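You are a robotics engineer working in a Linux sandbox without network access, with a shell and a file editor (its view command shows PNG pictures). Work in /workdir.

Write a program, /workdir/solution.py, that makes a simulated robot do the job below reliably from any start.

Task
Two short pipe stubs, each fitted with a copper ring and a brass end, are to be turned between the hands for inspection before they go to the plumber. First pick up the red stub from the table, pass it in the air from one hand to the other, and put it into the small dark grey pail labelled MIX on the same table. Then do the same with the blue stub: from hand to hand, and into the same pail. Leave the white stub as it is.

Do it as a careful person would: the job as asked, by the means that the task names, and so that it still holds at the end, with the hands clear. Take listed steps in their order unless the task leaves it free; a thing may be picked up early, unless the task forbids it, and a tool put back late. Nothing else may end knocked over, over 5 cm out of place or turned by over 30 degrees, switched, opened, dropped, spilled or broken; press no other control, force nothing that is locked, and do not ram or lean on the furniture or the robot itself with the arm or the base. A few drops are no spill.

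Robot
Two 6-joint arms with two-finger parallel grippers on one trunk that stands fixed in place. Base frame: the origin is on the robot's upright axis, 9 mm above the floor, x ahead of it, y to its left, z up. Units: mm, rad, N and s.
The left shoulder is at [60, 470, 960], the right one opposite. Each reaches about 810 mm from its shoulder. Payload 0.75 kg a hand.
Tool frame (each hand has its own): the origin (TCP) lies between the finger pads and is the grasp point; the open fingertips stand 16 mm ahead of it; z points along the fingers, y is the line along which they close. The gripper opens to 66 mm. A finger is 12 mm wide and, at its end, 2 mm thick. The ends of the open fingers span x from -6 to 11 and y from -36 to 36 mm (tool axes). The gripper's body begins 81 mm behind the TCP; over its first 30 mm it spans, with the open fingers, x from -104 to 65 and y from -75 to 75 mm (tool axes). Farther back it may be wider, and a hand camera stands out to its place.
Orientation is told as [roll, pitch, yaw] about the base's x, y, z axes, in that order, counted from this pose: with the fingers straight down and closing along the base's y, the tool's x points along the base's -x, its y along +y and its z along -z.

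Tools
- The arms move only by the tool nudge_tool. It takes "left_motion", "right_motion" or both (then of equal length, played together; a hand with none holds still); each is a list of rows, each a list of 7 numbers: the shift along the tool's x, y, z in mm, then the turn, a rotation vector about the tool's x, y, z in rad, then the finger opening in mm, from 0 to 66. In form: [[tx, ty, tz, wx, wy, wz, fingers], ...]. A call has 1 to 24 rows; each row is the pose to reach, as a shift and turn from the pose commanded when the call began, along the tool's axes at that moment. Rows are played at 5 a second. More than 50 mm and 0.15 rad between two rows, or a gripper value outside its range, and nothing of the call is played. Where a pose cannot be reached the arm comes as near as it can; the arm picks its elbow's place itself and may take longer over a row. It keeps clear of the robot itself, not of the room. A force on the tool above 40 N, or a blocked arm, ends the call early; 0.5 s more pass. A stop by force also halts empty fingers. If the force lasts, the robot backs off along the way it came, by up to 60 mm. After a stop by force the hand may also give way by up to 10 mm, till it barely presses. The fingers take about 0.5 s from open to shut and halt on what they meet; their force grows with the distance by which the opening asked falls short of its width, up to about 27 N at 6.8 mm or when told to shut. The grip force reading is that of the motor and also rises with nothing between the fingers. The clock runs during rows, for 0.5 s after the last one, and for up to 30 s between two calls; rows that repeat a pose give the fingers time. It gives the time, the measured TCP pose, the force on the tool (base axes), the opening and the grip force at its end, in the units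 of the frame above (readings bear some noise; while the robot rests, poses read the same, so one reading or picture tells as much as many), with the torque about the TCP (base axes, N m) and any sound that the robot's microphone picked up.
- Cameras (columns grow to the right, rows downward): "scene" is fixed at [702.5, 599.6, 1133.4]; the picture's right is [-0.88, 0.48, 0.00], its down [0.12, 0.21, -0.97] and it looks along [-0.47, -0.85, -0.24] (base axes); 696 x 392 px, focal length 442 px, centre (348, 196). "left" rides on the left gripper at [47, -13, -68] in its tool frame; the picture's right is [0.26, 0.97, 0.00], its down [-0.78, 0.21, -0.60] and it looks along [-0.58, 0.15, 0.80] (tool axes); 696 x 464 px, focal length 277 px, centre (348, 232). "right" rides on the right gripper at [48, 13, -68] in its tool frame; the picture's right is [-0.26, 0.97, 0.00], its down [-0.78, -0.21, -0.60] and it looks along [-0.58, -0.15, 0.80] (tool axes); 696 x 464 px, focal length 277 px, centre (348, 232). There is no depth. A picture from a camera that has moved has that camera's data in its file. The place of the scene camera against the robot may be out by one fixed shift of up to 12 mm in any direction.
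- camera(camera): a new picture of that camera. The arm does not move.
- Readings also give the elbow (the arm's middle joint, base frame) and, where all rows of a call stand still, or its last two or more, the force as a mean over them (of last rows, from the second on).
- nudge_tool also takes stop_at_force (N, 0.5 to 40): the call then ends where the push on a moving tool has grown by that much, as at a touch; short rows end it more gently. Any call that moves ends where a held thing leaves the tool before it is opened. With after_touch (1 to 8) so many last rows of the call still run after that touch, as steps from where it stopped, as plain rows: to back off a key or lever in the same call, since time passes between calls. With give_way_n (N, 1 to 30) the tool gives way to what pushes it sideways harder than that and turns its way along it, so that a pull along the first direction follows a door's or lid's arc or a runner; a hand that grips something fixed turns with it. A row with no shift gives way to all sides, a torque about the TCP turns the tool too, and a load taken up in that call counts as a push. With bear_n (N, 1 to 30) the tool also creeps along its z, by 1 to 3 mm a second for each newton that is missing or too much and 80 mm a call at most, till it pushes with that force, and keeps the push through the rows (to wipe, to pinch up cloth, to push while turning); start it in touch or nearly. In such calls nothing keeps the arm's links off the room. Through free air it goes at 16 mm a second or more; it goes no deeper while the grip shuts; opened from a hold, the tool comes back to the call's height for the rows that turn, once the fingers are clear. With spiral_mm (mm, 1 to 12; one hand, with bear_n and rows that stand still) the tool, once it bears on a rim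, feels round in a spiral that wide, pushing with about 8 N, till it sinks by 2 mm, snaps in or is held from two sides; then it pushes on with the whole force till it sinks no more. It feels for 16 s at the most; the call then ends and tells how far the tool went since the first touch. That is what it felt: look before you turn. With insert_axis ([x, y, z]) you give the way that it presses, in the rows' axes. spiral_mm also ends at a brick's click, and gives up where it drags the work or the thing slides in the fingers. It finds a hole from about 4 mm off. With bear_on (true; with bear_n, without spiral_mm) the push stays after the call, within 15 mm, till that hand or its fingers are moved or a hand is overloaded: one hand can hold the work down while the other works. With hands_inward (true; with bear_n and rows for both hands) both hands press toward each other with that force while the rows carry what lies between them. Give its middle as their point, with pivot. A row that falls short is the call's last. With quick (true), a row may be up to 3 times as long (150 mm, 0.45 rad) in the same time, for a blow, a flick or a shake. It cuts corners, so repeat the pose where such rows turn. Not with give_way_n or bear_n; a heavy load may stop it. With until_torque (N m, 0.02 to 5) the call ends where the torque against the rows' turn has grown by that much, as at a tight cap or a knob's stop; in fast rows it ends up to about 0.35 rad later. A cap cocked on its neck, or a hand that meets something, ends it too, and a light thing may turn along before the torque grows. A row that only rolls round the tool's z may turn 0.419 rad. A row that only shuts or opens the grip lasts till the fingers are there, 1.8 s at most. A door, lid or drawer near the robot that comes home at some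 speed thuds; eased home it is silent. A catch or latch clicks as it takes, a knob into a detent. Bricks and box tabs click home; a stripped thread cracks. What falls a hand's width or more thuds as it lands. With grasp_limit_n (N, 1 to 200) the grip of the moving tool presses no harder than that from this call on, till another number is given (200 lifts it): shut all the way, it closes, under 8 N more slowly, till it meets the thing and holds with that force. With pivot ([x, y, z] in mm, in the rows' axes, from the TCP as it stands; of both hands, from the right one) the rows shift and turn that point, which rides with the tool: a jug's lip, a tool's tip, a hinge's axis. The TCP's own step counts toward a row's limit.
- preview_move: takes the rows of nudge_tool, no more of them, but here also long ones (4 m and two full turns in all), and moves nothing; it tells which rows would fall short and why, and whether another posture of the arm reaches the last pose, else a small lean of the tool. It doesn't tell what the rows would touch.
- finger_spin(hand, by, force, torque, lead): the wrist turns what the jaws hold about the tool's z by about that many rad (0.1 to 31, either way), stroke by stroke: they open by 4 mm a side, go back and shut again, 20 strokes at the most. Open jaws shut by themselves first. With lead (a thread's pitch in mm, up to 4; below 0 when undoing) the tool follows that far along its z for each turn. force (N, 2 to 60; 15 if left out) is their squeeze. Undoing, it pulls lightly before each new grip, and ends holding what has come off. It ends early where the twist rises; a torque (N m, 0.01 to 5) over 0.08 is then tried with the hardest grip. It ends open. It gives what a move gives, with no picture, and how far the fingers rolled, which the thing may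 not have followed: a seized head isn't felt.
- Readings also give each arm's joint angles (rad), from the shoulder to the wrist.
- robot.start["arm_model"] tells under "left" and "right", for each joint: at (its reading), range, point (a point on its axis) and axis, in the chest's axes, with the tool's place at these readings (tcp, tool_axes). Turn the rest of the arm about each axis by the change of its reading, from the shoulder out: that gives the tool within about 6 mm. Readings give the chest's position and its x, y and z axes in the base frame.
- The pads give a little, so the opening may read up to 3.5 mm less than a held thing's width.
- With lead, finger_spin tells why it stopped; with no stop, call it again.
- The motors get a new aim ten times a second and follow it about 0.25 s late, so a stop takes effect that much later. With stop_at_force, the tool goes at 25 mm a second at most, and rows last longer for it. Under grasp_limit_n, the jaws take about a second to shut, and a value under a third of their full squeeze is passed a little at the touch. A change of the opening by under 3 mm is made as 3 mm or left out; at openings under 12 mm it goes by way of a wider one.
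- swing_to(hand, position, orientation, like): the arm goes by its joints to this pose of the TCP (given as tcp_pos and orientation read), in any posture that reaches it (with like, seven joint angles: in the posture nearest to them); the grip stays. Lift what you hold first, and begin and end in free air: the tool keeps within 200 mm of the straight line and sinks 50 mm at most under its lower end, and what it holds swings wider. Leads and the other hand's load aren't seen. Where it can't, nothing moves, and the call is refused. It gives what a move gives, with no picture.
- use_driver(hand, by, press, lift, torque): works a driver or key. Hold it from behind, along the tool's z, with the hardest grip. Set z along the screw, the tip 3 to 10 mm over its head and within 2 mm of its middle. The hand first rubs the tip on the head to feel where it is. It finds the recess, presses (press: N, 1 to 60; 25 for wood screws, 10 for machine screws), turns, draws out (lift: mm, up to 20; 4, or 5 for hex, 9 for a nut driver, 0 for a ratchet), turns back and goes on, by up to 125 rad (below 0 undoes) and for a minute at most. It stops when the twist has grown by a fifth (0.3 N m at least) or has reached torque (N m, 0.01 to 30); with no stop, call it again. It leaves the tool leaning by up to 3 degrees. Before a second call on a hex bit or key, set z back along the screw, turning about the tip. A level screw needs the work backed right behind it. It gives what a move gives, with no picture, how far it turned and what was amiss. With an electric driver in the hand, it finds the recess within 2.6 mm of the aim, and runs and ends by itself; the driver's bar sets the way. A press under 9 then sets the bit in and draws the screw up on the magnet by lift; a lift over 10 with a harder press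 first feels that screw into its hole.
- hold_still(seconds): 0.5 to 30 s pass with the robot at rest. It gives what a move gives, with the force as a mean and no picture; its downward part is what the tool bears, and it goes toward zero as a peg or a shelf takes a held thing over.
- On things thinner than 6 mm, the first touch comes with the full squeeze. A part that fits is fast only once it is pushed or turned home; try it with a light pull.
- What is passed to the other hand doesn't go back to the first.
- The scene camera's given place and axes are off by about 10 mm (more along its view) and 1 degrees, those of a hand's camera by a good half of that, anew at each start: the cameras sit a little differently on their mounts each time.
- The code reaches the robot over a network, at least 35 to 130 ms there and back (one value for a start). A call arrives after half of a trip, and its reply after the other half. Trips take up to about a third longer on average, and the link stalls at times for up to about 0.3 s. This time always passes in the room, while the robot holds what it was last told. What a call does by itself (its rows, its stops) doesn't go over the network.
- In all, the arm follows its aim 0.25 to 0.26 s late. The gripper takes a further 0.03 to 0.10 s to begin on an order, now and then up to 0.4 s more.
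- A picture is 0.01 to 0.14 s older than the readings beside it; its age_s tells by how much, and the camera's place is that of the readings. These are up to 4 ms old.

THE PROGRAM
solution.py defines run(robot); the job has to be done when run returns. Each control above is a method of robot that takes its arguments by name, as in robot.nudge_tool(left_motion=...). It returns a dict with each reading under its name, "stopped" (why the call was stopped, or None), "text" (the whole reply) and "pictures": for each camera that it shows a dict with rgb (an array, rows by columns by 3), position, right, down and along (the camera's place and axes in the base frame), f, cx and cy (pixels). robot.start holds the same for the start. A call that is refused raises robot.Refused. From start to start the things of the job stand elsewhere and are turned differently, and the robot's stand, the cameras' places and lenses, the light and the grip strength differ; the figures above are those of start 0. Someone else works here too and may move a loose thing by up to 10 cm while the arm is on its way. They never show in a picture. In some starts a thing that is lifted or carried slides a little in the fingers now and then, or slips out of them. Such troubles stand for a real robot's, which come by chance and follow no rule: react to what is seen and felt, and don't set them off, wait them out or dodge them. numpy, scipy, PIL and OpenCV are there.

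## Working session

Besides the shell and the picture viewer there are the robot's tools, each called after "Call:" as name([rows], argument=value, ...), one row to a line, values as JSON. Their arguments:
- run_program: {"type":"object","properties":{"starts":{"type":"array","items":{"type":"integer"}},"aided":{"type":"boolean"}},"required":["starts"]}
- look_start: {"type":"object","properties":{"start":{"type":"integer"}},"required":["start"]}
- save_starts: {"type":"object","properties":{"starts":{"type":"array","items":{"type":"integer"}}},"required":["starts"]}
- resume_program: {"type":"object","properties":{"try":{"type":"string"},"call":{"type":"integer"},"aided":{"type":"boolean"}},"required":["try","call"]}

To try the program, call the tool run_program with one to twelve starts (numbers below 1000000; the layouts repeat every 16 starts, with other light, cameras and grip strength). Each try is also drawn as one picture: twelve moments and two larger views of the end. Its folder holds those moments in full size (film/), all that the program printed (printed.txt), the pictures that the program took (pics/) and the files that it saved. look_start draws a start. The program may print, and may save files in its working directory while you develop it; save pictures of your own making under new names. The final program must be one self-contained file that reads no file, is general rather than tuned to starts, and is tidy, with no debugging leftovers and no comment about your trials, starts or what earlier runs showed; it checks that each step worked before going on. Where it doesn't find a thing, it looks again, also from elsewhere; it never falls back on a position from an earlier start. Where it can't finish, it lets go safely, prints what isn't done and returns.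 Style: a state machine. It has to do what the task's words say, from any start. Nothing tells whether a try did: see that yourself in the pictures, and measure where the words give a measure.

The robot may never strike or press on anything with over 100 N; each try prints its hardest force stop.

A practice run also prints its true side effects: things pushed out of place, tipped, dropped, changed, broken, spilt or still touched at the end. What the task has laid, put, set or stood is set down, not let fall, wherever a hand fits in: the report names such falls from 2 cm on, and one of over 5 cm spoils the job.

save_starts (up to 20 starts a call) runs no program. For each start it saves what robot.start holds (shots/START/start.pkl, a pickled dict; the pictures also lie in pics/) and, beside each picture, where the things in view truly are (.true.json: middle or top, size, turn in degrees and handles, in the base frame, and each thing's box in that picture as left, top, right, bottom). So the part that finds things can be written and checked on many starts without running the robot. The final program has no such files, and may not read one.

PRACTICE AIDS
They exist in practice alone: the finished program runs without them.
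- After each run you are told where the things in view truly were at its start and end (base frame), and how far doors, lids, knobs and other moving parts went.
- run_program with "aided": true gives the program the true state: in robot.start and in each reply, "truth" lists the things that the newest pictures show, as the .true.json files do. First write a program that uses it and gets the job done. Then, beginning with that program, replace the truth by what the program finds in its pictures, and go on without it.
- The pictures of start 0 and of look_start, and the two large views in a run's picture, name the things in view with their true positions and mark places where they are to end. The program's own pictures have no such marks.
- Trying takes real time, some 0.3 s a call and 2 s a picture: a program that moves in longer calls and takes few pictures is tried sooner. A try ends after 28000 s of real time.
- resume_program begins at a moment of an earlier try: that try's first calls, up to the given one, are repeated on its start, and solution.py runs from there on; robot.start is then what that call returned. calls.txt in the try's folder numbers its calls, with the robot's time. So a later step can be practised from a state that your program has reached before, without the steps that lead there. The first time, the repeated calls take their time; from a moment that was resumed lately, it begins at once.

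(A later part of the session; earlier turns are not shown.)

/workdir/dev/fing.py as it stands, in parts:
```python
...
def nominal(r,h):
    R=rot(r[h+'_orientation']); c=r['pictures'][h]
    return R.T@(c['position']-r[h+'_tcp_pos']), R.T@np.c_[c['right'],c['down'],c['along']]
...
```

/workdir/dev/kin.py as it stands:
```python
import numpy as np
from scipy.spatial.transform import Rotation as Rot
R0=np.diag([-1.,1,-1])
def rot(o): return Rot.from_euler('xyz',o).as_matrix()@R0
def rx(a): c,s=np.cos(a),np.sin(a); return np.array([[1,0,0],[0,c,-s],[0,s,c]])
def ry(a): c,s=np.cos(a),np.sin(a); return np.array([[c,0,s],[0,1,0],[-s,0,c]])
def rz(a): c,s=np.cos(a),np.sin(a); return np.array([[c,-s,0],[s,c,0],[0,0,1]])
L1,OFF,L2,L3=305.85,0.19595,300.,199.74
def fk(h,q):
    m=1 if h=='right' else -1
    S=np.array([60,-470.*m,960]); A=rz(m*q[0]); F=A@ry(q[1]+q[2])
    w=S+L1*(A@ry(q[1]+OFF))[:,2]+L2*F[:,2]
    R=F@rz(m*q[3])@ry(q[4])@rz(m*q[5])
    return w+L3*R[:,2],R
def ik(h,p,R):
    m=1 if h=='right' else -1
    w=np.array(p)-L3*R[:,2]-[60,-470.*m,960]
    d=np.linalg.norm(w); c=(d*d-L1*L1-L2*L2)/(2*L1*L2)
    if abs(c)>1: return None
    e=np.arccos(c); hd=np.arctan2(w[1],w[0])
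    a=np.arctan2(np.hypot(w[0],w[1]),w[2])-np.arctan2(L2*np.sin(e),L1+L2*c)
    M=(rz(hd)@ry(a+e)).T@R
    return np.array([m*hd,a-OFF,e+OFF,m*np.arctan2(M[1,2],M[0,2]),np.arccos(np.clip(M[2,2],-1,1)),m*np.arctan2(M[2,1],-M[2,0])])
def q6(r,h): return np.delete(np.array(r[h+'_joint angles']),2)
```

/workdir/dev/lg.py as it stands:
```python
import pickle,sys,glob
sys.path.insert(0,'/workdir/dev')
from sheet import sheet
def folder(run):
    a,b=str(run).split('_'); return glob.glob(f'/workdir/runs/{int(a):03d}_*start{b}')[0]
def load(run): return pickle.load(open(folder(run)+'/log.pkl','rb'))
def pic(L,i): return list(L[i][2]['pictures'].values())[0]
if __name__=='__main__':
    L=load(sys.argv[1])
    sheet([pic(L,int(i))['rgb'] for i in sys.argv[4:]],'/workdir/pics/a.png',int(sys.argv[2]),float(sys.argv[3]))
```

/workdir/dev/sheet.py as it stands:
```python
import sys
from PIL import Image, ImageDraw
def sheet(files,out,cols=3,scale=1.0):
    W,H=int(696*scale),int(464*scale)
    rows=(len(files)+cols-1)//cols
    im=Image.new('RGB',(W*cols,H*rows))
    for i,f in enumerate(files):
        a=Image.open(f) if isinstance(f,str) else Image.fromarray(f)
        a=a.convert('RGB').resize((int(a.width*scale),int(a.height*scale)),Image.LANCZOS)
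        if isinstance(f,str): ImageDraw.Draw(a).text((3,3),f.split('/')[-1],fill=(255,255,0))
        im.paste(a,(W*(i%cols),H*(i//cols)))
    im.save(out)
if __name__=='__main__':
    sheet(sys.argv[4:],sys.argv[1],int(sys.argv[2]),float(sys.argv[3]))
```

View /workdir/pics/a.png

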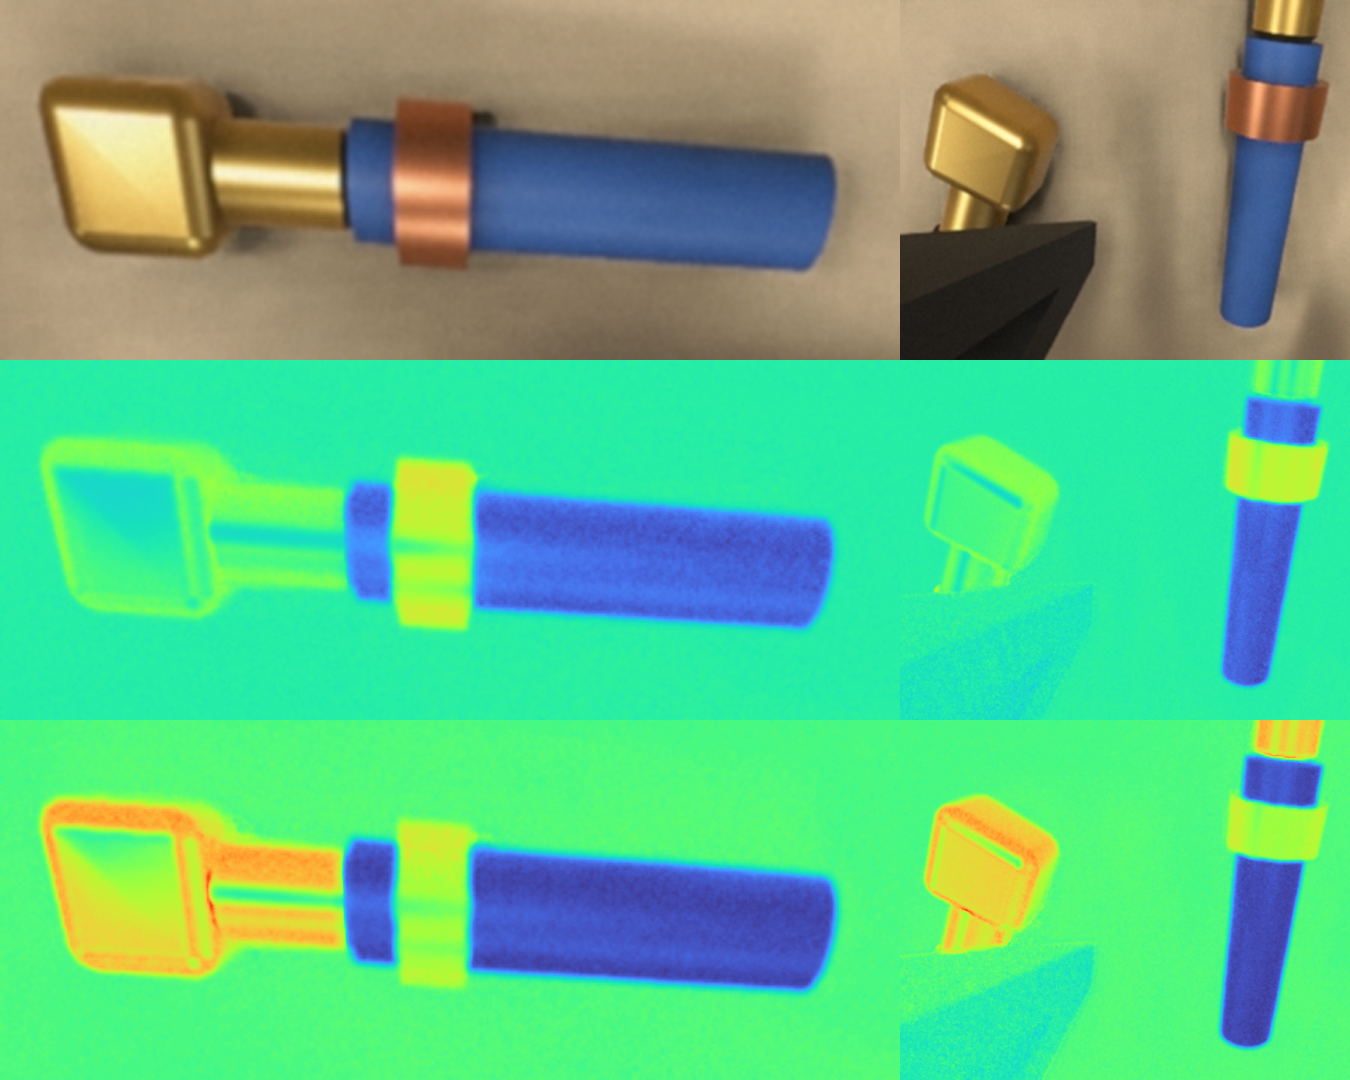

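```bash
mkdir -p /workdir/dev/src && cd /workdir/dev/src && cat > 00_head.py <<'E'
"""Pass the red and then the blue pipe stub from hand to hand and set each down in the pail.

Units are mm, rad and N. A pose is a point and a rotation matrix, in the base frame unless
said otherwise.
"""
import itertools
from collections import namedtuple

import cv2
import numpy as np
from scipy.spatial.transform import Rotation

HANDS = ("left", "right")
UP = np.array([0.0, 0.0, 1.0])
FINGERS_DOWN = np.diag([-1.0, 1.0, -1.0])

# A stub's frame sits in the middle of its brass block; x runs to the open end of the pipe.
BLOCK_HALF, BLOCK_ROUNDING = 11.0, 3.0
NECK_RADIUS = 6.7
PIPE_START, PIPE_END, PIPE_RADIUS = 31.0, 102.0, 8.0
RING_START, RING_END, RING_RADIUS = 37.0, 47.0, 10.5

PAIL_HEIGHT, PAIL_RIM_RADIUS, PAIL_FOOT_RADIUS, PAIL_WALL = 125.0, 70.0, 60.0, 3.0

WIDE_OPEN = 66.0
FINGERTIP = np.array([2.3, 0.0, 16.5])


E
cat > 10_geom.py <<'E'
# ---------------------------------------------------------------- geometry

class Pose(namedtuple("Pose", "p R")):
    def __matmul__(self, other):
        return Pose(self.p + self.R @ other.p, self.R @ other.R)

    def inverse(self):
        return Pose(-self.R.T @ self.p, self.R.T)

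    def to_base(self, points):
        return np.asarray(points, float) @ self.R.T + self.p

    def to_local(self, points):
        return (np.asarray(points, float) - self.p) @ self.R

    def shifted(self, shift):
        return Pose(self.p + shift, self.R)

    def advanced(self, distance):
        return self.shifted(distance * self.R[:, 2])


def unit(v):
    return v / np.maximum(np.linalg.norm(v, axis=-1, keepdims=True), 1e-9)


def turn(vector):
    return cv2.Rodrigues(np.asarray(vector, float))[0]


def turn_vector(matrix):
    return Rotation.from_matrix(matrix).as_rotvec()


def rot_x(angle):
    return turn([angle, 0, 0])


def rot_y(angle):
    return turn([0, angle, 0])


def rot_z(angle):
    return turn([0, 0, angle])


def angle_between(a, b):
    return float(np.arccos(np.clip(unit(a) @ unit(b), -1, 1)))


def axes_along(x_axis, z_hint):
    """Axes with the given x and with z as near to the hint as can be."""
    x = unit(x_axis)
    y = unit(np.cross(z_hint, x))
    return np.column_stack([x, y, np.cross(x, y)])


def grid(*ranges):
    return np.stack(np.meshgrid(*ranges, indexing="ij"), -1).reshape(-1, len(ranges)).astype(float)


def robust_step(residuals, weights, prior, size, scale):
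    """One Gauss-Newton step from zero; gives the step and its covariance."""
    zero, probes = np.zeros(size), 1e-4 * np.eye(size)
    r, s = residuals(zero), prior(zero)
    jr = np.column_stack([residuals(d) - r for d in probes]) / 1e-4
    js = np.column_stack([prior(d) - s for d in probes]) / 1e-4
    w = weights / (1 + (r / scale) ** 2) ** 2
    covariance = np.linalg.inv(jr.T @ (jr * w[:, None]) + js.T @ js + 1e-6 * np.eye(size))
    return -covariance @ (jr.T @ (w * r) + js.T @ s), covariance


E
cat > 20_view.py <<'E'
# ---------------------------------------------------------------- pictures

# One finger, as x, distance outward from the inner face of its tip, and z in the tool frame.
FINGER_EDGES = np.array([[[-19.3, 4.7, -30.0], [-2.7, 0.1, 16.0]],
                         [[-0.5, 0.0, 16.5], [5.5, 0.1, 16.8]],
                         [[7.3, 2.3, 16.0], [13.7, 15.6, -15.0]]])
# Its cross-sections: z, least and greatest x, least and greatest distance outward.
FINGER_SECTIONS = np.array([[16.5, -2.7, 7.3, 0.0, 2.3], [-15.0, -14.0, 18.5, 3.0, 15.6],
                            [-36.0, -23.0, 28.0, 5.0, 24.0], [-48.0, -23.0, 28.0, 6.0, 27.0],
                            [-70.0, -19.0, 24.0, 6.0, 28.0]])


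def finger_corners(side, width, sections=FINGER_SECTIONS):
    return np.array([[[x, side * (width / 2 + y), z] for x in (x0, x1) for y in (y0, y1)]
                     for z, x0, x1, y0, y1 in sections])


def sample(image, pixels):
    pixels = np.asarray(pixels, np.float32)
    table = pixels.reshape(-1, pixels.shape[-2], 2)
    values = cv2.remap(image, table, None, cv2.INTER_LINEAR, borderMode=cv2.BORDER_REPLICATE)
    return values.reshape(pixels.shape[:-1] + image.shape[2:])


def ramp(value, low, high):
    return np.clip((value - low) / (high - low), 0, 1)


class View:
    """A picture, the pose of its camera and the pixels that the hand's own fingers leave free."""

    def __init__(self, picture, pose):
        self.pose = pose
        self.f = picture["f"]
        self.centre = np.array([picture["cx"], picture["cy"]]) - 0.5
        self.rgb = cv2.GaussianBlur(np.asarray(picture["rgb"], np.float32), (0, 0), 0.7)
        self.value = self.rgb.max(axis=2)
        self.free = np.zeros(self.value.shape, np.uint8)
        self.free[2:-2, 2:-2] = 1
        logs = np.log(self.rgb + 8)
        self.chroma = logs[..., :2] - logs[..., 1:]

    def project(self, points):
        local = self.pose.to_local(points)
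        return self.centre + self.f * local[..., :2] / np.maximum(local[..., 2:], 2.0)

    def rays(self, pixels):
        flat = (np.asarray(pixels, float) - self.centre) / self.f
        return unit(np.concatenate([flat, np.ones_like(flat[..., :1])], -1) @ self.pose.R.T)

    def on_plane(self, pixels, point, normal):
        """Where the pixels' rays meet a plane; very far away where they miss it."""
        rays = self.rays(pixels)
        nearness = (rays @ normal) / ((point - self.pose.p) @ normal)
        return self.pose.p + rays / np.maximum(nearness, 1e-4)[..., None]

    def normals(self, points, tangents):
        along = unit(self.project(points + 0.1 * tangents) - self.project(points))
        return np.stack([along[..., 1], -along[..., 0]], -1)

    def is_free(self, pixels):
        return sample(self.free, np.round(pixels)) > 0

    def hide(self, corners):
        outline = cv2.convexHull(self.project(corners.reshape(-1, 3)).round().astype(np.int32))
        cv2.fillConvexPoly(self.free, outline, 0)
        cv2.polylines(self.free, [outline], True, 0, 3)

    def hide_fingers(self, tool, width):
        for side in (-1, 1):
            corners = tool.to_base(finger_corners(side, width))
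            for i in range(len(corners) - 1):
                self.hide(corners[i:i + 2])

    def scan_lines(self, pixels, normals, reach):
        """Pixels at half-pixel steps along each normal, and their distances from the middle."""
        offsets = np.arange(-2 * round(reach) - 2, 2 * round(reach) + 3) / 2
        return pixels[:, None] + offsets[:, None] * normals[:, None], offsets

    def strongest_rise(self, profiles, lines, offsets):
        """On each scan line: where its profile rises most, and by how much."""
        free = self.is_free(lines)
        rise = (profiles[:, 4:] - profiles[:, :-4]) * (free[:, 4:] & free[:, :-4])
        nearness = 1 - 0.5 * (offsets[2:-2] / offsets[-1]) ** 2
        best, rows = (rise * nearness).argmax(axis=1), np.arange(len(rise))
        return lines[rows, best + 2], rise[rows, best]

    def sharpen(self, pixels, normals):
        """Moves edge pixels to where the colour is midway between those on the two sides."""
        offsets = np.linspace(-2.5, 2.5, 11)
        colours = sample(self.rgb, pixels[:, None] + offsets[:, None] * normals[:, None])
        change = colours[:, -1] - colours[:, 0]
        share = np.einsum("nkc,nc->nk", colours - colours[:, :1], change)
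        share = np.clip(share / ((change ** 2).sum(axis=1, keepdims=True) + 1), 0, 1)
        shift = 2.5 - 0.25 * (share[:, 1:] + share[:, :-1]).sum(axis=1)
        return pixels + np.clip(shift, -1.2, 1.2)[:, None] * normals


def finger_outline(width):
    points, tangents = [], []
    for side in (-1, 1):
        for (a, b), count in zip((FINGER_EDGES + [0, width / 2, 0]) * [1, side, 1], (14, 6, 12)):
            points.append(a + np.linspace(0.05, 0.95, count)[:, None] * (b - a))
            tangents.append(np.tile(side * unit(b - a), (count, 1)))
    return np.vstack(points), np.vstack(tangents)


def fit_camera_mount(pictures, width, nominal):
    """A hand camera's true pose in its tool frame, from the outline of the black fingers.

    Also gives the share of that outline which was found.
    """
    brightest = np.max([picture["rgb"] for picture in pictures], axis=0)
    view = View(dict(pictures[0], rgb=brightest), nominal)
    light = np.log(view.value + 15)
    points, tangents = finger_outline(width)
    normals = view.normals(points, tangents)
    shift = np.zeros(3)
    for step, gap in ((2.0, 6.0), (0.5, 2.5)):
        shifts = shift + step * grid(*[np.arange(-11, 12)] * 3)
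        pixels = view.project(points - shifts[:, None])
        inside = sample(light, pixels - gap * normals)
        outside = sample(light, pixels + gap * normals)
        merit = np.clip(outside - inside, -1, 1) - ramp(inside, 4.4, 5.0)
        shift = shifts[(merit.mean(axis=1) - 5e-5 * (shifts ** 2).sum(axis=1)).argmax()]

    def project(x):
        view.pose = Pose(nominal.p + x[:3], nominal.R @ turn(x[3:]))
        return view.project(points)

    x = np.r_[shift, 0, 0, 0]
    for reach in (6, 4, 3, 2, 2):
        lines, offsets = view.scan_lines(project(x), normals, reach)
        found, rise = view.strongest_rise(sample(view.value, lines), lines, offsets)
        found = view.sharpen(found, normals)
        x = x + robust_step(lambda d: ((project(x + d) - found) * normals).sum(axis=1),
                            4.0 * (rise > 12), lambda d: (x + d) / np.repeat([6.0, 0.01], 3),
                            6, reach / 1.5)[0]
    miss = np.abs(((project(x) - found) * normals).sum(axis=1))
    return view.pose, float(np.mean((rise > 12) & (miss < 1.0)))


def table_chroma(view, level):
    """The table's colour as this camera renders it; other colours are judged against it."""
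    pixels = view.project(grid(np.arange(280, 560, 8), np.arange(-100, 200, 8), [level]))
    bright = view.is_free(pixels) & (sample(view.value, pixels) > 90)
    unclipped = bright & (sample(view.value, pixels) < 250)
    chosen = unclipped if unclipped.sum() > 0.5 * bright.sum() else bright
    return np.median(sample(view.chroma, pixels)[chosen], axis=0) if chosen.sum() > 50 else None


E
cat > 30_stub.py <<'E'
# ---------------------------------------------------------------- finding a stub

NOTHING, BRASS, PIPE, COPPER = range(4)
Sighting = namedtuple("Sighting", "pose merit doubt")


def stub_cylinders():
    return ((BLOCK_HALF - 1, PIPE_START, NECK_RADIUS, BRASS),
            (PIPE_START, PIPE_END, PIPE_RADIUS, PIPE),
            (RING_START, RING_END, RING_RADIUS, COPPER))


def material_maps(view, colour):
    """How much each pixel looks like each of a stub's materials."""
    a, b = view.chroma[..., 0], view.chroma[..., 1]
    if colour == "red":
        pipe = np.minimum(ramp(a - 1.2 * b, 0.3, 0.85), ramp(a, 0.1, 0.5))
    elif colour == "blue":
        pipe = ramp(-a - b, 0.55, 1.05)
    else:
        pipe = np.minimum(ramp(-a - b, 0.08, 0.22), ramp(-a - b, 0.7, 0.5))
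        pipe *= ramp(view.value, 70, 110)
    brass = np.minimum(ramp(b, 0.08, 0.4), ramp(b - a, 0.0, 0.2)) * ramp(a, -0.35, -0.2)
    copper = np.minimum(ramp(a, 0.08, 0.3), ramp(a - 1.2 * b, 0.85, 0.3))
    copper = np.minimum(copper, ramp(b - a, 0.2, 0.0))
    return np.dstack([np.zeros_like(a), brass, pipe, copper]).astype(np.float32)


def stub_materials(view, pose, pixels):
    """The material that a stub in this pose shows at each pixel."""
    eye, rays = pose.to_local(view.pose.p), view.rays(pixels) @ pose.R + 1e-9
    half = BLOCK_HALF - 0.15 * BLOCK_ROUNDING
    planes = np.stack([(-half - eye) / rays, (half - eye) / rays])
    spans = [(planes.min(axis=0).max(axis=-1), planes.max(axis=0).min(axis=-1), BRASS)]
    square, dot = (rays[..., 1:] ** 2).sum(axis=-1), rays[..., 1:] @ eye[1:]
    for start, end, radius, material in stub_cylinders():
        root = np.sqrt(np.maximum(dot ** 2 - square * (eye[1:] @ eye[1:] - radius ** 2), 0))
        ends = np.stack([(start - eye[0]) / rays[..., 0], (end - eye[0]) / rays[..., 0]])
        spans.append((np.maximum((-dot - root) / square, ends.min(axis=0)),
                      np.minimum((-dot + root) / square, ends.max(axis=0)), material))
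    nearest, shown = np.full(square.shape, np.inf), np.full(square.shape, NOTHING)
    for enter, leave, material in spans:
        hit = (0 < enter) & (enter < leave) & (enter < nearest)
        nearest[hit], shown[hit] = enter[hit], material
    return shown


def stub_contours(eye):
    """Points and tangents of the lines that may bound a stub's parts, in the stub's frame."""
    points, tangents = [], []
    facing, distance = np.arctan2(eye[2], eye[1]), np.hypot(eye[1], eye[2])
    for start, end, radius, _ in stub_cylinders():
        spread = np.arccos(min(radius / distance, 1.0))
        for angle in (facing - spread, facing + spread):
            for x in np.arange(start + 2, end - 1, 3.0):
                points.append([x, radius * np.cos(angle), radius * np.sin(angle)])
                tangents.append([1, 0, 0])
    for x, radius in ((PIPE_END, PIPE_RADIUS), (PIPE_START, PIPE_RADIUS),
                      *itertools.product((RING_START, RING_END), (PIPE_RADIUS, RING_RADIUS))):
        for angle in facing + np.arange(20) * np.pi / 10:
            points.append([x, radius * np.cos(angle), radius * np.sin(angle)])
            tangents.append([0, -np.sin(angle), np.cos(angle)])
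    core = BLOCK_HALF - BLOCK_ROUNDING
    for axis, first, second in itertools.product(range(3), (-1, 1), (-1, 1)):
        along, u, v = np.roll(np.eye(3), axis, axis=0) * [[1], [first], [second]]
        if (eye @ u > core) != (eye @ v > core):
            sight = eye - core * (u + v)
            outward = unit(abs(sight @ v) * u + abs(sight @ u) * v)
            for t in np.linspace(-core, core, 5):
                points.append(core * (u + v) + BLOCK_ROUNDING * outward + t * along)
                tangents.append(along)
    return np.array(points), np.array(tangents, float)


def stub_edges(view, pose):
    """The contour points that show, their normals in the picture and the materials each side."""
    points, tangents = stub_contours(pose.to_local(view.pose.p))
    pixels = view.project(pose.to_base(points))
    normals = view.normals(pose.to_base(points), tangents @ pose.R.T)
    depth = view.pose.to_local(pose.to_base(points))[:, 2:]
    gap = np.where(points[:, :1] <= BLOCK_HALF, 2.0, 0.1) * view.f / np.maximum(depth, 20)
    before, after = stub_materials(view, pose, [pixels - gap * normals, pixels + gap * normals])
    keep = (before != after) & view.is_free(pixels)
    return points[keep], normals[keep], before[keep], after[keep]


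def refine_stub(view, maps, pose, belief, reaches):
    """Fits a stub's edges to the picture; belief(pose) gives the residuals of what is known."""
    def moved(d):
        spin = pose.R @ turn([0, d[3], d[4]])
        return Pose(pose.p + d[:3] + RING_END * (pose.R[:, 0] - spin[:, 0]), spin)

    def residuals(d):
        return ((view.project(moved(d).to_base(points)) - found) * normals).sum(axis=1)

    covariance = None
    for reach_mm in reaches:
        points, normals, before, after = stub_edges(view, pose)
        if len(points) < 15:
            return None
        depth = view.pose.to_local(pose.to_base(points.mean(axis=0)))[2]
        reach = np.clip(reach_mm * view.f / max(depth, 30), 2, 30)
        lines, offsets = view.scan_lines(view.project(pose.to_base(points)), normals, reach)
        likeness, rows = sample(maps, lines), np.arange(len(points))
        found, rise = view.strongest_rise(likeness[rows, :, after] - likeness[rows, :, before],
                                          lines, offsets)
        found = view.sharpen(found, normals)
        weights = ramp(rise, 0.12, 0.4) / max(1.0, reach / 3) ** 2
        step, covariance = robust_step(residuals, weights, lambda d: belief(moved(d)), 5, 0.7 * reach)
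        pose = moved(step)
    doubt = float(np.sqrt(np.linalg.eigvalsh(covariance[:3, :3])[-1]))
    return Sighting(pose, stub_merit(view, maps, pose), doubt)


def stub_merit(view, maps, pose):
    """From 0 to 1: how well the picture's colours agree with a stub in this pose."""
    box = pose.to_base(grid([-BLOCK_HALF, PIPE_END + 7], [-13, 13], [-13, 13]))
    if view.pose.to_local(box)[:, 2].max() < 20:
        return 0.0
    region = np.zeros_like(view.free)
    cv2.fillConvexPoly(region, cv2.convexHull(view.project(box).astype(np.int32)), 1)
    rows, columns = np.nonzero(region & view.free)
    stride = len(rows) // 2500 + 1
    rows, columns = rows[::stride], columns[::stride]
    shown = stub_materials(view, pose, np.column_stack([columns, rows]))
    likeness, lit = maps[rows, columns], view.value[rows, columns] > 60
    coloured, on_pipe = likeness[:, PIPE] > 0.4, shown == PIPE
    if on_pipe.sum() < 20:
        return 0.0
    overlap = (coloured & on_pipe).sum() / (coloured | on_pipe).sum()
    metal = ((shown == BRASS) | (shown == COPPER)) & lit
    metal_found = (likeness[metal, shown[metal]] > 0.25).sum()
    return float(overlap * min(1.0, 0.2 + 1.6 * (metal_found + 4) / (metal.sum() + 10)))


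def pipe_blobs(view, maps, point, normal):
    """The two ends of each pipe-sized patch of the pipe's colour, laid on a plane."""
    mask = (maps[..., PIPE] > 0.5).astype(np.uint8) & view.free
    count, labels, stats, _ = cv2.connectedComponentsWithStats(mask, connectivity=4)
    for label in range(1, count):
        if stats[label, cv2.CC_STAT_AREA] < 30:
            continue
        rows, columns = np.nonzero(labels == label)
        spots = view.on_plane(np.column_stack([columns, rows]), point, normal)
        middle = spots.mean(axis=0)
        axes = np.linalg.eigh(np.cov(spots.T))[1]
        low, high = np.percentile((spots - middle) @ axes, [0.5, 99.5], axis=0)
        if 18 < high[2] - low[2] < 130 and 6 < high[1] - low[1] < 50:
            yield middle + low[2] * axes[:, 2], middle + high[2] * axes[:, 2]


def best_stub(view, maps, guesses, belief):
    guesses = sorted(guesses, key=lambda pose: -stub_merit(view, maps, pose))[:4]
    fits = [refine_stub(view, maps, pose, belief, (7, 6, 4, 3, 2)) for pose in guesses]
    best = max(filter(None, fits), key=lambda fit: fit.merit, default=None)
    best = best and refine_stub(view, maps, best.pose, belief, (2, 1.5, 1, 1))
    return best if best and best.merit > 0.6 else None


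def guesses_from(near, far, z_hint):
    """Poses of a stub whose coloured patch runs from near the ring to far."""
    axes = axes_along(far - near, z_hint)
    return [Pose(far - (PIPE_END + 2) * axes[:, 0], axes), Pose(near - RING_END * axes[:, 0], axes)]


def find_lying_stub(view, colour, level, level_doubt):
    """Looks for a stub anywhere on the table, whose top is at about this level."""
    maps = material_maps(view, colour)
    guesses = []
    for a, b in pipe_blobs(view, maps, (level + 9) * UP, UP):
        if 100 < a[0] < 900 and abs(a[1]) < 600:
            guesses += guesses_from(a, b, UP) + guesses_from(b, a, UP)

    def belief(pose):
        return np.array([(pose.p[2] - level - BLOCK_HALF) / level_doubt,
                         (pose.R[2, 0] + 0.03) / 0.06])

    return best_stub(view, maps, guesses, belief)


def find_stub_near(view, colour, expected, place_doubt, turn_doubt):
    """Looks for a stub, lying or held, whose pose is roughly known."""
    maps = material_maps(view, colour)
    axis = expected.R[:, 0]
    middle = expected.p + 0.5 * (RING_END + PIPE_END) * axis
    normal = axes_along(axis, view.pose.p - middle)[:, 2]
    guesses = [expected]
    for a, b in pipe_blobs(view, maps, middle, normal):
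        if np.linalg.norm((a + b) / 2 - middle) < 30 + 4 * place_doubt:
            near, far = sorted((a, b), key=lambda end: end @ axis)
            guesses += guesses_from(near, far, expected.R[:, 2])
            guesses.append(expected.shifted((a + b) / 2 - middle))

    def belief(pose):
        return np.r_[(pose.p - expected.p) / place_doubt, (pose.R[:, 0] - axis) / turn_doubt]

    return best_stub(view, maps, guesses, belief)


E
cd /workdir && cat > dev/build.sh <<'E'
#!/bin/bash
cd /workdir; cat dev/src/[0-9]*.py > dev/sol.py
E
chmod +x dev/build.sh; dev/build.sh; cat > dev/t1.py <<'E'
import sys,json,time; sys.path.insert(0,'/workdir/dev')
from lg import *; import sol; from sol import *
from kin import rot
np.set_printoptions(precision=1,suppress=True,linewidth=200)
def tool(r,h): return Pose(np.array(r[h+'_tcp_pos']),rot(r[h+'_orientation']))
def campose(c): return Pose(np.array(c['position']),Rotation.from_matrix(np.c_[c['right'],c['down'],c['along']]).as_matrix())
def draw(a,v,pose,col=(0,255,0),S=1):
    p=stub_edges(v,pose)[0]
    for u in v.project(pose.to_base(p)): cv2.circle(a,tuple(np.round((u+.5)*S-.5).astype(int)),1 if S>1 else 0,col,-1)
if __name__=='__main__':
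  for s in range(16):
    r=pickle.load(open(f'/workdir/shots/{s}/start.pkl','rb'))
    T=[t for t in json.load(open(f'/workdir/shots/{s}/pics/000_left.true.json'))['things'] if 'stub' in t['name']]
    for h in HANDS:
        c=r['pictures'][h]; nom=tool(r,h).inverse()@campose(c); t0=time.time()
        m,q=fit_camera_mount([c],r[h+'_width'],nom); t1=time.time()
        v=View(c,tool(r,h)@m); v.hide_fingers(tool(r,h),r[h+'_width']); tc=table_chroma(v,760); v.chroma-=tc
        o=f'{s} {h[0]} {m.p-nom.p} {q:.2f} tc {tc[0]:.2f} {tc[1]:.2f}'
        for col,t in zip(('red','blue','white'),T):
            f=find_lying_stub(v,col,760,20)
            if f: o+=f' | {f.pose.to_base([45.5,0,0])-t["centre"]} {(np.degrees(np.arctan2(-f.pose.R[1,0],-f.pose.R[0,0]))-t["yaw"]+180)%360-180:.0f} m{f.merit:.2f} d{f.doubt:.0f}'
            else: o+=' | -'
        print(o)
  print(t1-t0,time.time()-t1)
E
python3 dev/t1.py
```

```text
0 l [-2.3 -2.8  0.1] 0.97 tc 0.12 0.21 | [13.8 -3.6  0.1] 7 m0.85 d2 | [ 19.3 -14.9  -0.9] 7 m0.80 d2 | [ 45.7 -25.1 -13.5] 6 m0.88 d4
0 r [ 2.1 -0.6 -1.4] 1.00 tc 0.11 0.22 | - | [18.5 10.3  3.5] 1 m0.82 d3 | [22.6 10.8  3. ] 1 m0.91 d2
1 l [ 4.6  0.1 -3.7] 0.95 tc 0.13 0.23 | [17.3 -7.3  2. ] 1 m0.89 d3 | [15.9 -7.6  1.5] -1 m0.82 d3 | [ 20.8 -14.3  -9.7] -0 m0.85 d5
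1 r [0.1 6.4 0.5] 0.92 tc 0.15 0.23 | [-25.2   6.9   5.7] 1 m0.94 d4 | [-22.5   8.4   1.3] 1 m0.88 d3 | [-19.3   7.2  -2. ] 1 m0.90 d2
2 l [-11.5   1.8  17.1] 0.97 tc 0.10 0.18 | [-3.5 -6.9  2.8] 1 m0.90 d2 | [-2.7 -6.4  2.2] 0 m0.84 d2 | -
2 r [ 4.7 -2.6 -3.9] 0.98 tc 0.14 0.20 | [  9.3 -24.  -20. ] -3 m0.86 d10 | [  7.4 -24.7 -13.5] -1 m0.76 d3 | [  4.8 -27.4  -6.2] -2 m0.89 d3
3 l [ 3.5 -0.1  0.1] 0.94 tc 0.09 0.16 | [ 7.7 35.7 -7.7] -0 m0.89 d4 | [ 5.9 35.1 -5.9] 0 m0.82 d3 | [ 11.6  33.1 -24.4] -0 m0.91 d5
3 r [-5.1 -3.1  5.7] 1.00 tc 0.09 0.17 | - | [ 4.9 -6.4 -3.3] -4 m0.84 d3 | [-1.8 -8.5 -5. ] -4 m0.92 d2
4 l [-2.5 -0.8  1.1] 0.94 tc 0.12 0.24 | [-11.   -0.9  -4.9] 2 m0.90 d3 | [-50.8  38.8   2.4] -178 m0.77 d13 | [ -4.2 -10.1  -9.5] 3 m0.90 d4
4 r [ 2.  -7.  -0.4] 0.97 tc 0.13 0.25 | [  0.7  -7.6 -10. ] -2 m0.84 d3 | [-1.  -8.8 -4.8] -1 m0.82 d2 | [-2.6 -9.1 -5. ] -1 m0.92 d2
5 l [ 1.5  0.1 -9.9] 0.97 tc 0.15 0.25 | [12.3  2.8  6.3] -1 m0.86 d5 | [12.5  5.6 -4. ] -2 m0.84 d2 | [ 15.9  -5.8 -22.2] -2 m0.90 d3
5 r [-1.6 -1.8 -0.5] 1.00 tc 0.17 0.24 | - | [  0.6 -14.   -9.1] -0 m0.84 d2 | [  0.8 -15.2  -3.1] 0 m0.91 d2
6 l [  4.9  -1.5 -10. ] 1.00 tc 0.09 0.13 | [17.6 -5.1  2. ] -1 m0.94 d3 | [16.  -2.3 -3.1] -2 m0.87 d3 | [ 16.2 -12.9 -19.2] -2 m0.90 d5
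6 r [ 4.6 -1.9 -1.3] 0.95 tc 0.12 0.16 | [ 8.6 -5.3 -1.7] 0 m0.89 d4 | - | [13.5 -3.  -7.6] 2 m0.89 d2
7 l [ 4.  -0.1 -2.6] 0.92 tc 0.09 0.15 | [-5.8 17.3 -4.8] 2 m0.90 d3 | [-4.8 14.8 -5.9] 1 m0.83 d3 | [  5.   -2.3 -31.7] 1 m0.89 d6
7 r [-4.1  1.1 -2.7] 0.95 tc 0.13 0.18 | - | [  9.9  -1.3 -13. ] -1 m0.79 d3 | [ 6.  -6.2 -2.6] -2 m0.90 d3
8 l [ 8.8  3.7 -9.2] 0.94 tc 0.09 0.22 | [12.9  9.1 -5.1] 1 m0.96 d3 | [13.1 10.2 -4.2] 0 m0.86 d3 | [-144.5  677.3    7.6] 179 m0.64 d1000
8 r [-5.1  0.9  0.9] 0.86 tc 0.11 0.24 | [ 34.8 -14.1  -0.1] -3 m0.91 d3 | [ 32.4 -10.8  -4.4] -3 m0.87 d3 | [ 24.6 -11.5   2.9] -2 m0.93 d2
9 l [ 4.8 -1.3  2.8] 0.91 tc 0.14 0.21 | [20.4  5.7 -3.2] -1 m0.95 d2 | [ 18.1   7.3 -10.6] -2 m0.83 d3 | [12.2 12.1 -6.6] -3 m0.92 d4
9 r [ 3.  -1.4  3.5] 0.81 tc 0.16 0.23 | [-1.4 -1.4  9.9] -7 m0.92 d4 | [-3.9  9.4  4.8] -6 m0.83 d3 | [-20.5   8.5  -1.3] -6 m0.92 d2
10 l [6.5 1.4 0.1] 0.91 tc 0.13 0.21 | [-11.    5.8  -0.4] -2 m0.91 d2 | [-10.8   5.9  -1.5] -0 m0.85 d2 | [-12.9   4.1  -3.8] -1 m0.91 d3
10 r [-7.9  1.4 -2.9] 0.92 tc 0.17 0.25 | [-14.5  14.2  17.8] -1 m0.90 d3 | [-11.9  16.4   9.1] 2 m0.87 d2 | [-8.  17.2  2.2] 2 m0.91 d2
11 l [-1.7 -7.8  0.8] 0.94 tc 0.18 0.22 | [ 2.1  4.8 -5.6] -3 m0.85 d3 | [ 1.8  6.5 -7.4] -3 m0.76 d3 | [  0.6  -8.  -28.5] -3 m0.91 d4
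11 r [ 3.2  4.5 -1.1] 0.94 tc 0.14 0.22 | [ 18.3 -26.3 -10.3] -0 m0.88 d3 | [ 19.3 -27.3 -13.3] 1 m0.77 d3 | [ 22.2 -27.7   3.7] 2 m0.92 d2
12 l [-7.9 -2.4  3.4] 0.98 tc 0.09 0.18 | [-2.4  6.   2.2] -1 m0.94 d2 | - | -
12 r [-1.8  2.6 -2.5] 0.88 tc 0.10 0.18 | [ 40.4 -21.1  -9.1] -3 m0.91 d4 | [ 39.5 -19.1 -12. ] -2 m0.87 d2 | [ 33.4 -19.8   1.1] -2 m0.92 d2
13 l [-4.3 -5.1  2.7] 1.00 tc 0.08 0.14 | [-6.7 -7.  -1.3] 6 m0.86 d3 | [ -3.3 -12.1   1. ] 5 m0.78 d2 | [ 13.8 -20.1  -7.6] 3 m0.90 d4
13 r [ 0.1 -0.5 -1.6] 1.00 tc 0.07 0.12 | [-6.3 12.7  4.4] 1 m0.87 d4 | [-2.3 13.8 -3.5] 3 m0.82 d3 | [ 1.9 12.2 -2. ] 1 m0.91 d2
14 l [-0.7 -0.6 13.4] 1.00 tc 0.12 0.22 | [  0.3 -22.7   9. ] -8 m0.91 d6 | [ -0.4 -16.1   4.2] -4 m0.85 d2 | [-12.3 -22.3   1.6] -6 m0.88 d4
14 r [-3.9 -2.6  7.4] 1.00 tc 0.14 0.20 | - | [13.7 -6.  -3.5] -2 m0.82 d4 | [ 8.5 -8.2 -3.7] -3 m0.88 d3
15 l [-2.5  6.3 10. ] 0.94 tc 0.11 0.19 | [-12.  -19.4   3.3] 0 m0.89 d2 | [-12.3 -19.9   6.6] -0 m0.87 d2 | [ -9.7 -30.7   1.5] -1 m0.87 d5
15 r [1.4 4.8 6.7] 0.83 tc 0.11 0.20 | [  6.1 -15.1  -4.3] -3 m0.86 d4 | [  5.5 -11.5  -5.3] -2 m0.82 d4 | [  3.1 -13.6  -5. ] -2 m0.89 d2
0.08448910713195801 0.29223036766052246
```

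```bash
cd /workdir && cat > dev/util.py <<'E'
import sys,json,time; sys.path.insert(0,'/workdir/dev')
from lg import *; import sol; from sol import *
from kin import rot
np.set_printoptions(precision=1,suppress=True,linewidth=200)
def tool(r,h): return Pose(np.array(r[h+'_tcp_pos']),rot(r[h+'_orientation']))
def campose(c): return Pose(np.array(c['position']),Rotation.from_matrix(np.c_[c['right'],c['down'],c['along']]).as_matrix())
def dots(a,px,col=(0,255,0),r=1):
    for u in px.reshape(-1,2):
        if np.abs(u).max()<5000: cv2.circle(a,tuple(np.round(u).astype(int).tolist()),r,col,-1)
def draw(a,v,pose,col=(0,255,0)): dots(a,v.project(pose.to_base(stub_edges(v,pose)[0])),col,1)
def views(L,truth=None):
    """all hand views of a log: (index, hand, view, reading, truth)"""
    r=L[0][2]; M={}; TC={}; out=[]
    for h in HANDS:
        c=r['pictures'][h]; M[h]=fit_camera_mount([c],r[h+'_width'],tool(r,h).inverse()@campose(c))[0]
    for i,(n,k,rep) in enumerate(L):
        if 'left_tcp_pos' in rep: r=rep
        for h,c in rep['pictures'].items():
            if h=='scene': continue
            v=View(c,tool(r,h)@M[h]); v.hide_fingers(tool(r,h),r[h+'_width']); v.raw=c['rgb']; v.mount=M[h]
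            if h not in TC: TC[h]=table_chroma(v,760)
            v.chroma-=TC[h]; out.append((i,h,v,r,rep.get('truth',truth)))
    return out
def shot(s):
    r=pickle.load(open(f'/workdir/shots/{s}/start.pkl','rb'))
    return views([('start',{},r)],json.load(open(f'/workdir/shots/{s}/pics/000_left.true.json'))['things'])
E
cat > dev/t2.py <<'E'
from util import *
from scipy.optimize import minimize
F=[]
for run in ('2_0','3_0','3_7','3_9','3_12'):
    for i,h,v,r,T in views(load(run)):
        if run[0]=='3' and i not in (4,5): continue
        if run[0]=='2' and i in (10,12,15): continue
        for col in ('red','blue'):
            f=find_lying_stub(v,col,760,20)
            if f and f.doubt<2.5 and np.linalg.norm(f.pose.p-v.pose.p)<330: F.append((v,material_maps(v,col),f.pose))
print(len(F))
def cost():
    tot=[]
    for v,m,p in F:
        p=refine_stub(v,m,p,lambda q:np.array([(q.R[2,0]+.03)/.06]),(1.5,1.5,1.5)).pose
        pts,n,b,a=stub_edges(v,p); u=v.project(p.to_base(pts)); lines,off=v.scan_lines(u,n,3); lk=sample(m,lines); rows=np.arange(len(u))
        fo,rise=v.strongest_rise(lk[rows,:,a]-lk[rows,:,b],lines,off); fo=v.sharpen(fo,n); e=((fo-u)*n).sum(1)
        for P,N,E,U,R_ in zip(pts,n,e,u,rise):
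            if R_<.3: continue
            rad=np.hypot(P[1],P[2])
            if P[0]<=11: key='blockx' if P[0]<-10.3 else 'block'; d=np.array([-1.,0,0]) if key=='blockx' else unit(P-np.clip(P,-8,8))
            elif P[0] in (sol.PIPE_END,sol.PIPE_START,sol.RING_START,sol.RING_END): key='x%.1f r%.1f'%(P[0],rad); d=np.array([1.,0,0])
            else: key='r%.1f'%rad; d=unit(P*[0,1,1])
            g=((v.project(p.to_base(P+.1*d))-U)*N).sum()/.1
            if abs(g)>.5: tot.append((key,E/g))
    for k in sorted({k for k,_ in tot}):
        x=np.array([e for kk,e in tot if kk==k]); print(k,len(x),'%.2f sd %.2f'%(np.median(x),x.std()))
for d in eval(sys.argv[1]):
    for k,x in d.items(): setattr(sol,k,x)
    print(d); cost()
E
python3 dev/t2.py "[{}]"
```

```text
17
{}
block 191 -0.52 sd 0.62
blockx 69 -0.16 sd 0.63
r10.5 87 0.52 sd 0.45
r6.7 120 0.04 sd 0.38
r8.0 561 0.06 sd 0.22
x102.0 r8.0 133 -0.13 sd 0.33
x31.0 r8.0 64 -0.18 sd 0.74
x37.0 r10.5 81 -0.38 sd 0.96
x37.0 r8.0 99 -0.11 sd 0.51
x47.0 r10.5 133 0.19 sd 0.55
x47.0 r8.0 46 0.30 sd 0.31
```

```bash
cd /workdir && sed -i 's/^RING_START, RING_END, RING_RADIUS = .*/RING_START, RING_END, RING_RADIUS = 37.0, 47.5, 11.0/; s/^BLOCK_HALF, BLOCK_ROUNDING = .*/BLOCK_HALF, BLOCK_ROUNDING = 11.0, 3.5/' dev/src/00_head.py && dev/build.sh && python3 dev/t2.py "[{}]" && python3 - <<'E'
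import sys; sys.path.insert(0,'/workdir/dev')
from util import *
ims=[]
for run,i in (('2_0',39),('3_7',5),('3_9',5),('3_12',5),('3_9',4),('3_12',4)):
    a=pic(load(run),i)['rgb']; ims.append((255*(a/255.)**.6).astype('u1'))
sheet(ims,'pics/a.png',3,0.9)
E
```

```text
17
{}
block 191 -0.31 sd 0.58
blockx 68 -0.26 sd 0.58
r11.0 87 0.11 sd 0.39
r6.7 123 0.11 sd 0.40
r8.0 560 0.10 sd 0.18
x102.0 r8.0 128 -0.06 sd 0.32
x31.0 r8.0 67 -0.40 sd 0.65
x37.0 r11.0 81 0.16 sd 0.64
x37.0 r8.0 99 0.13 sd 0.51
x47.5 r11.0 135 -0.05 sd 0.38
x47.5 r8.0 41 0.09 sd 0.43
```

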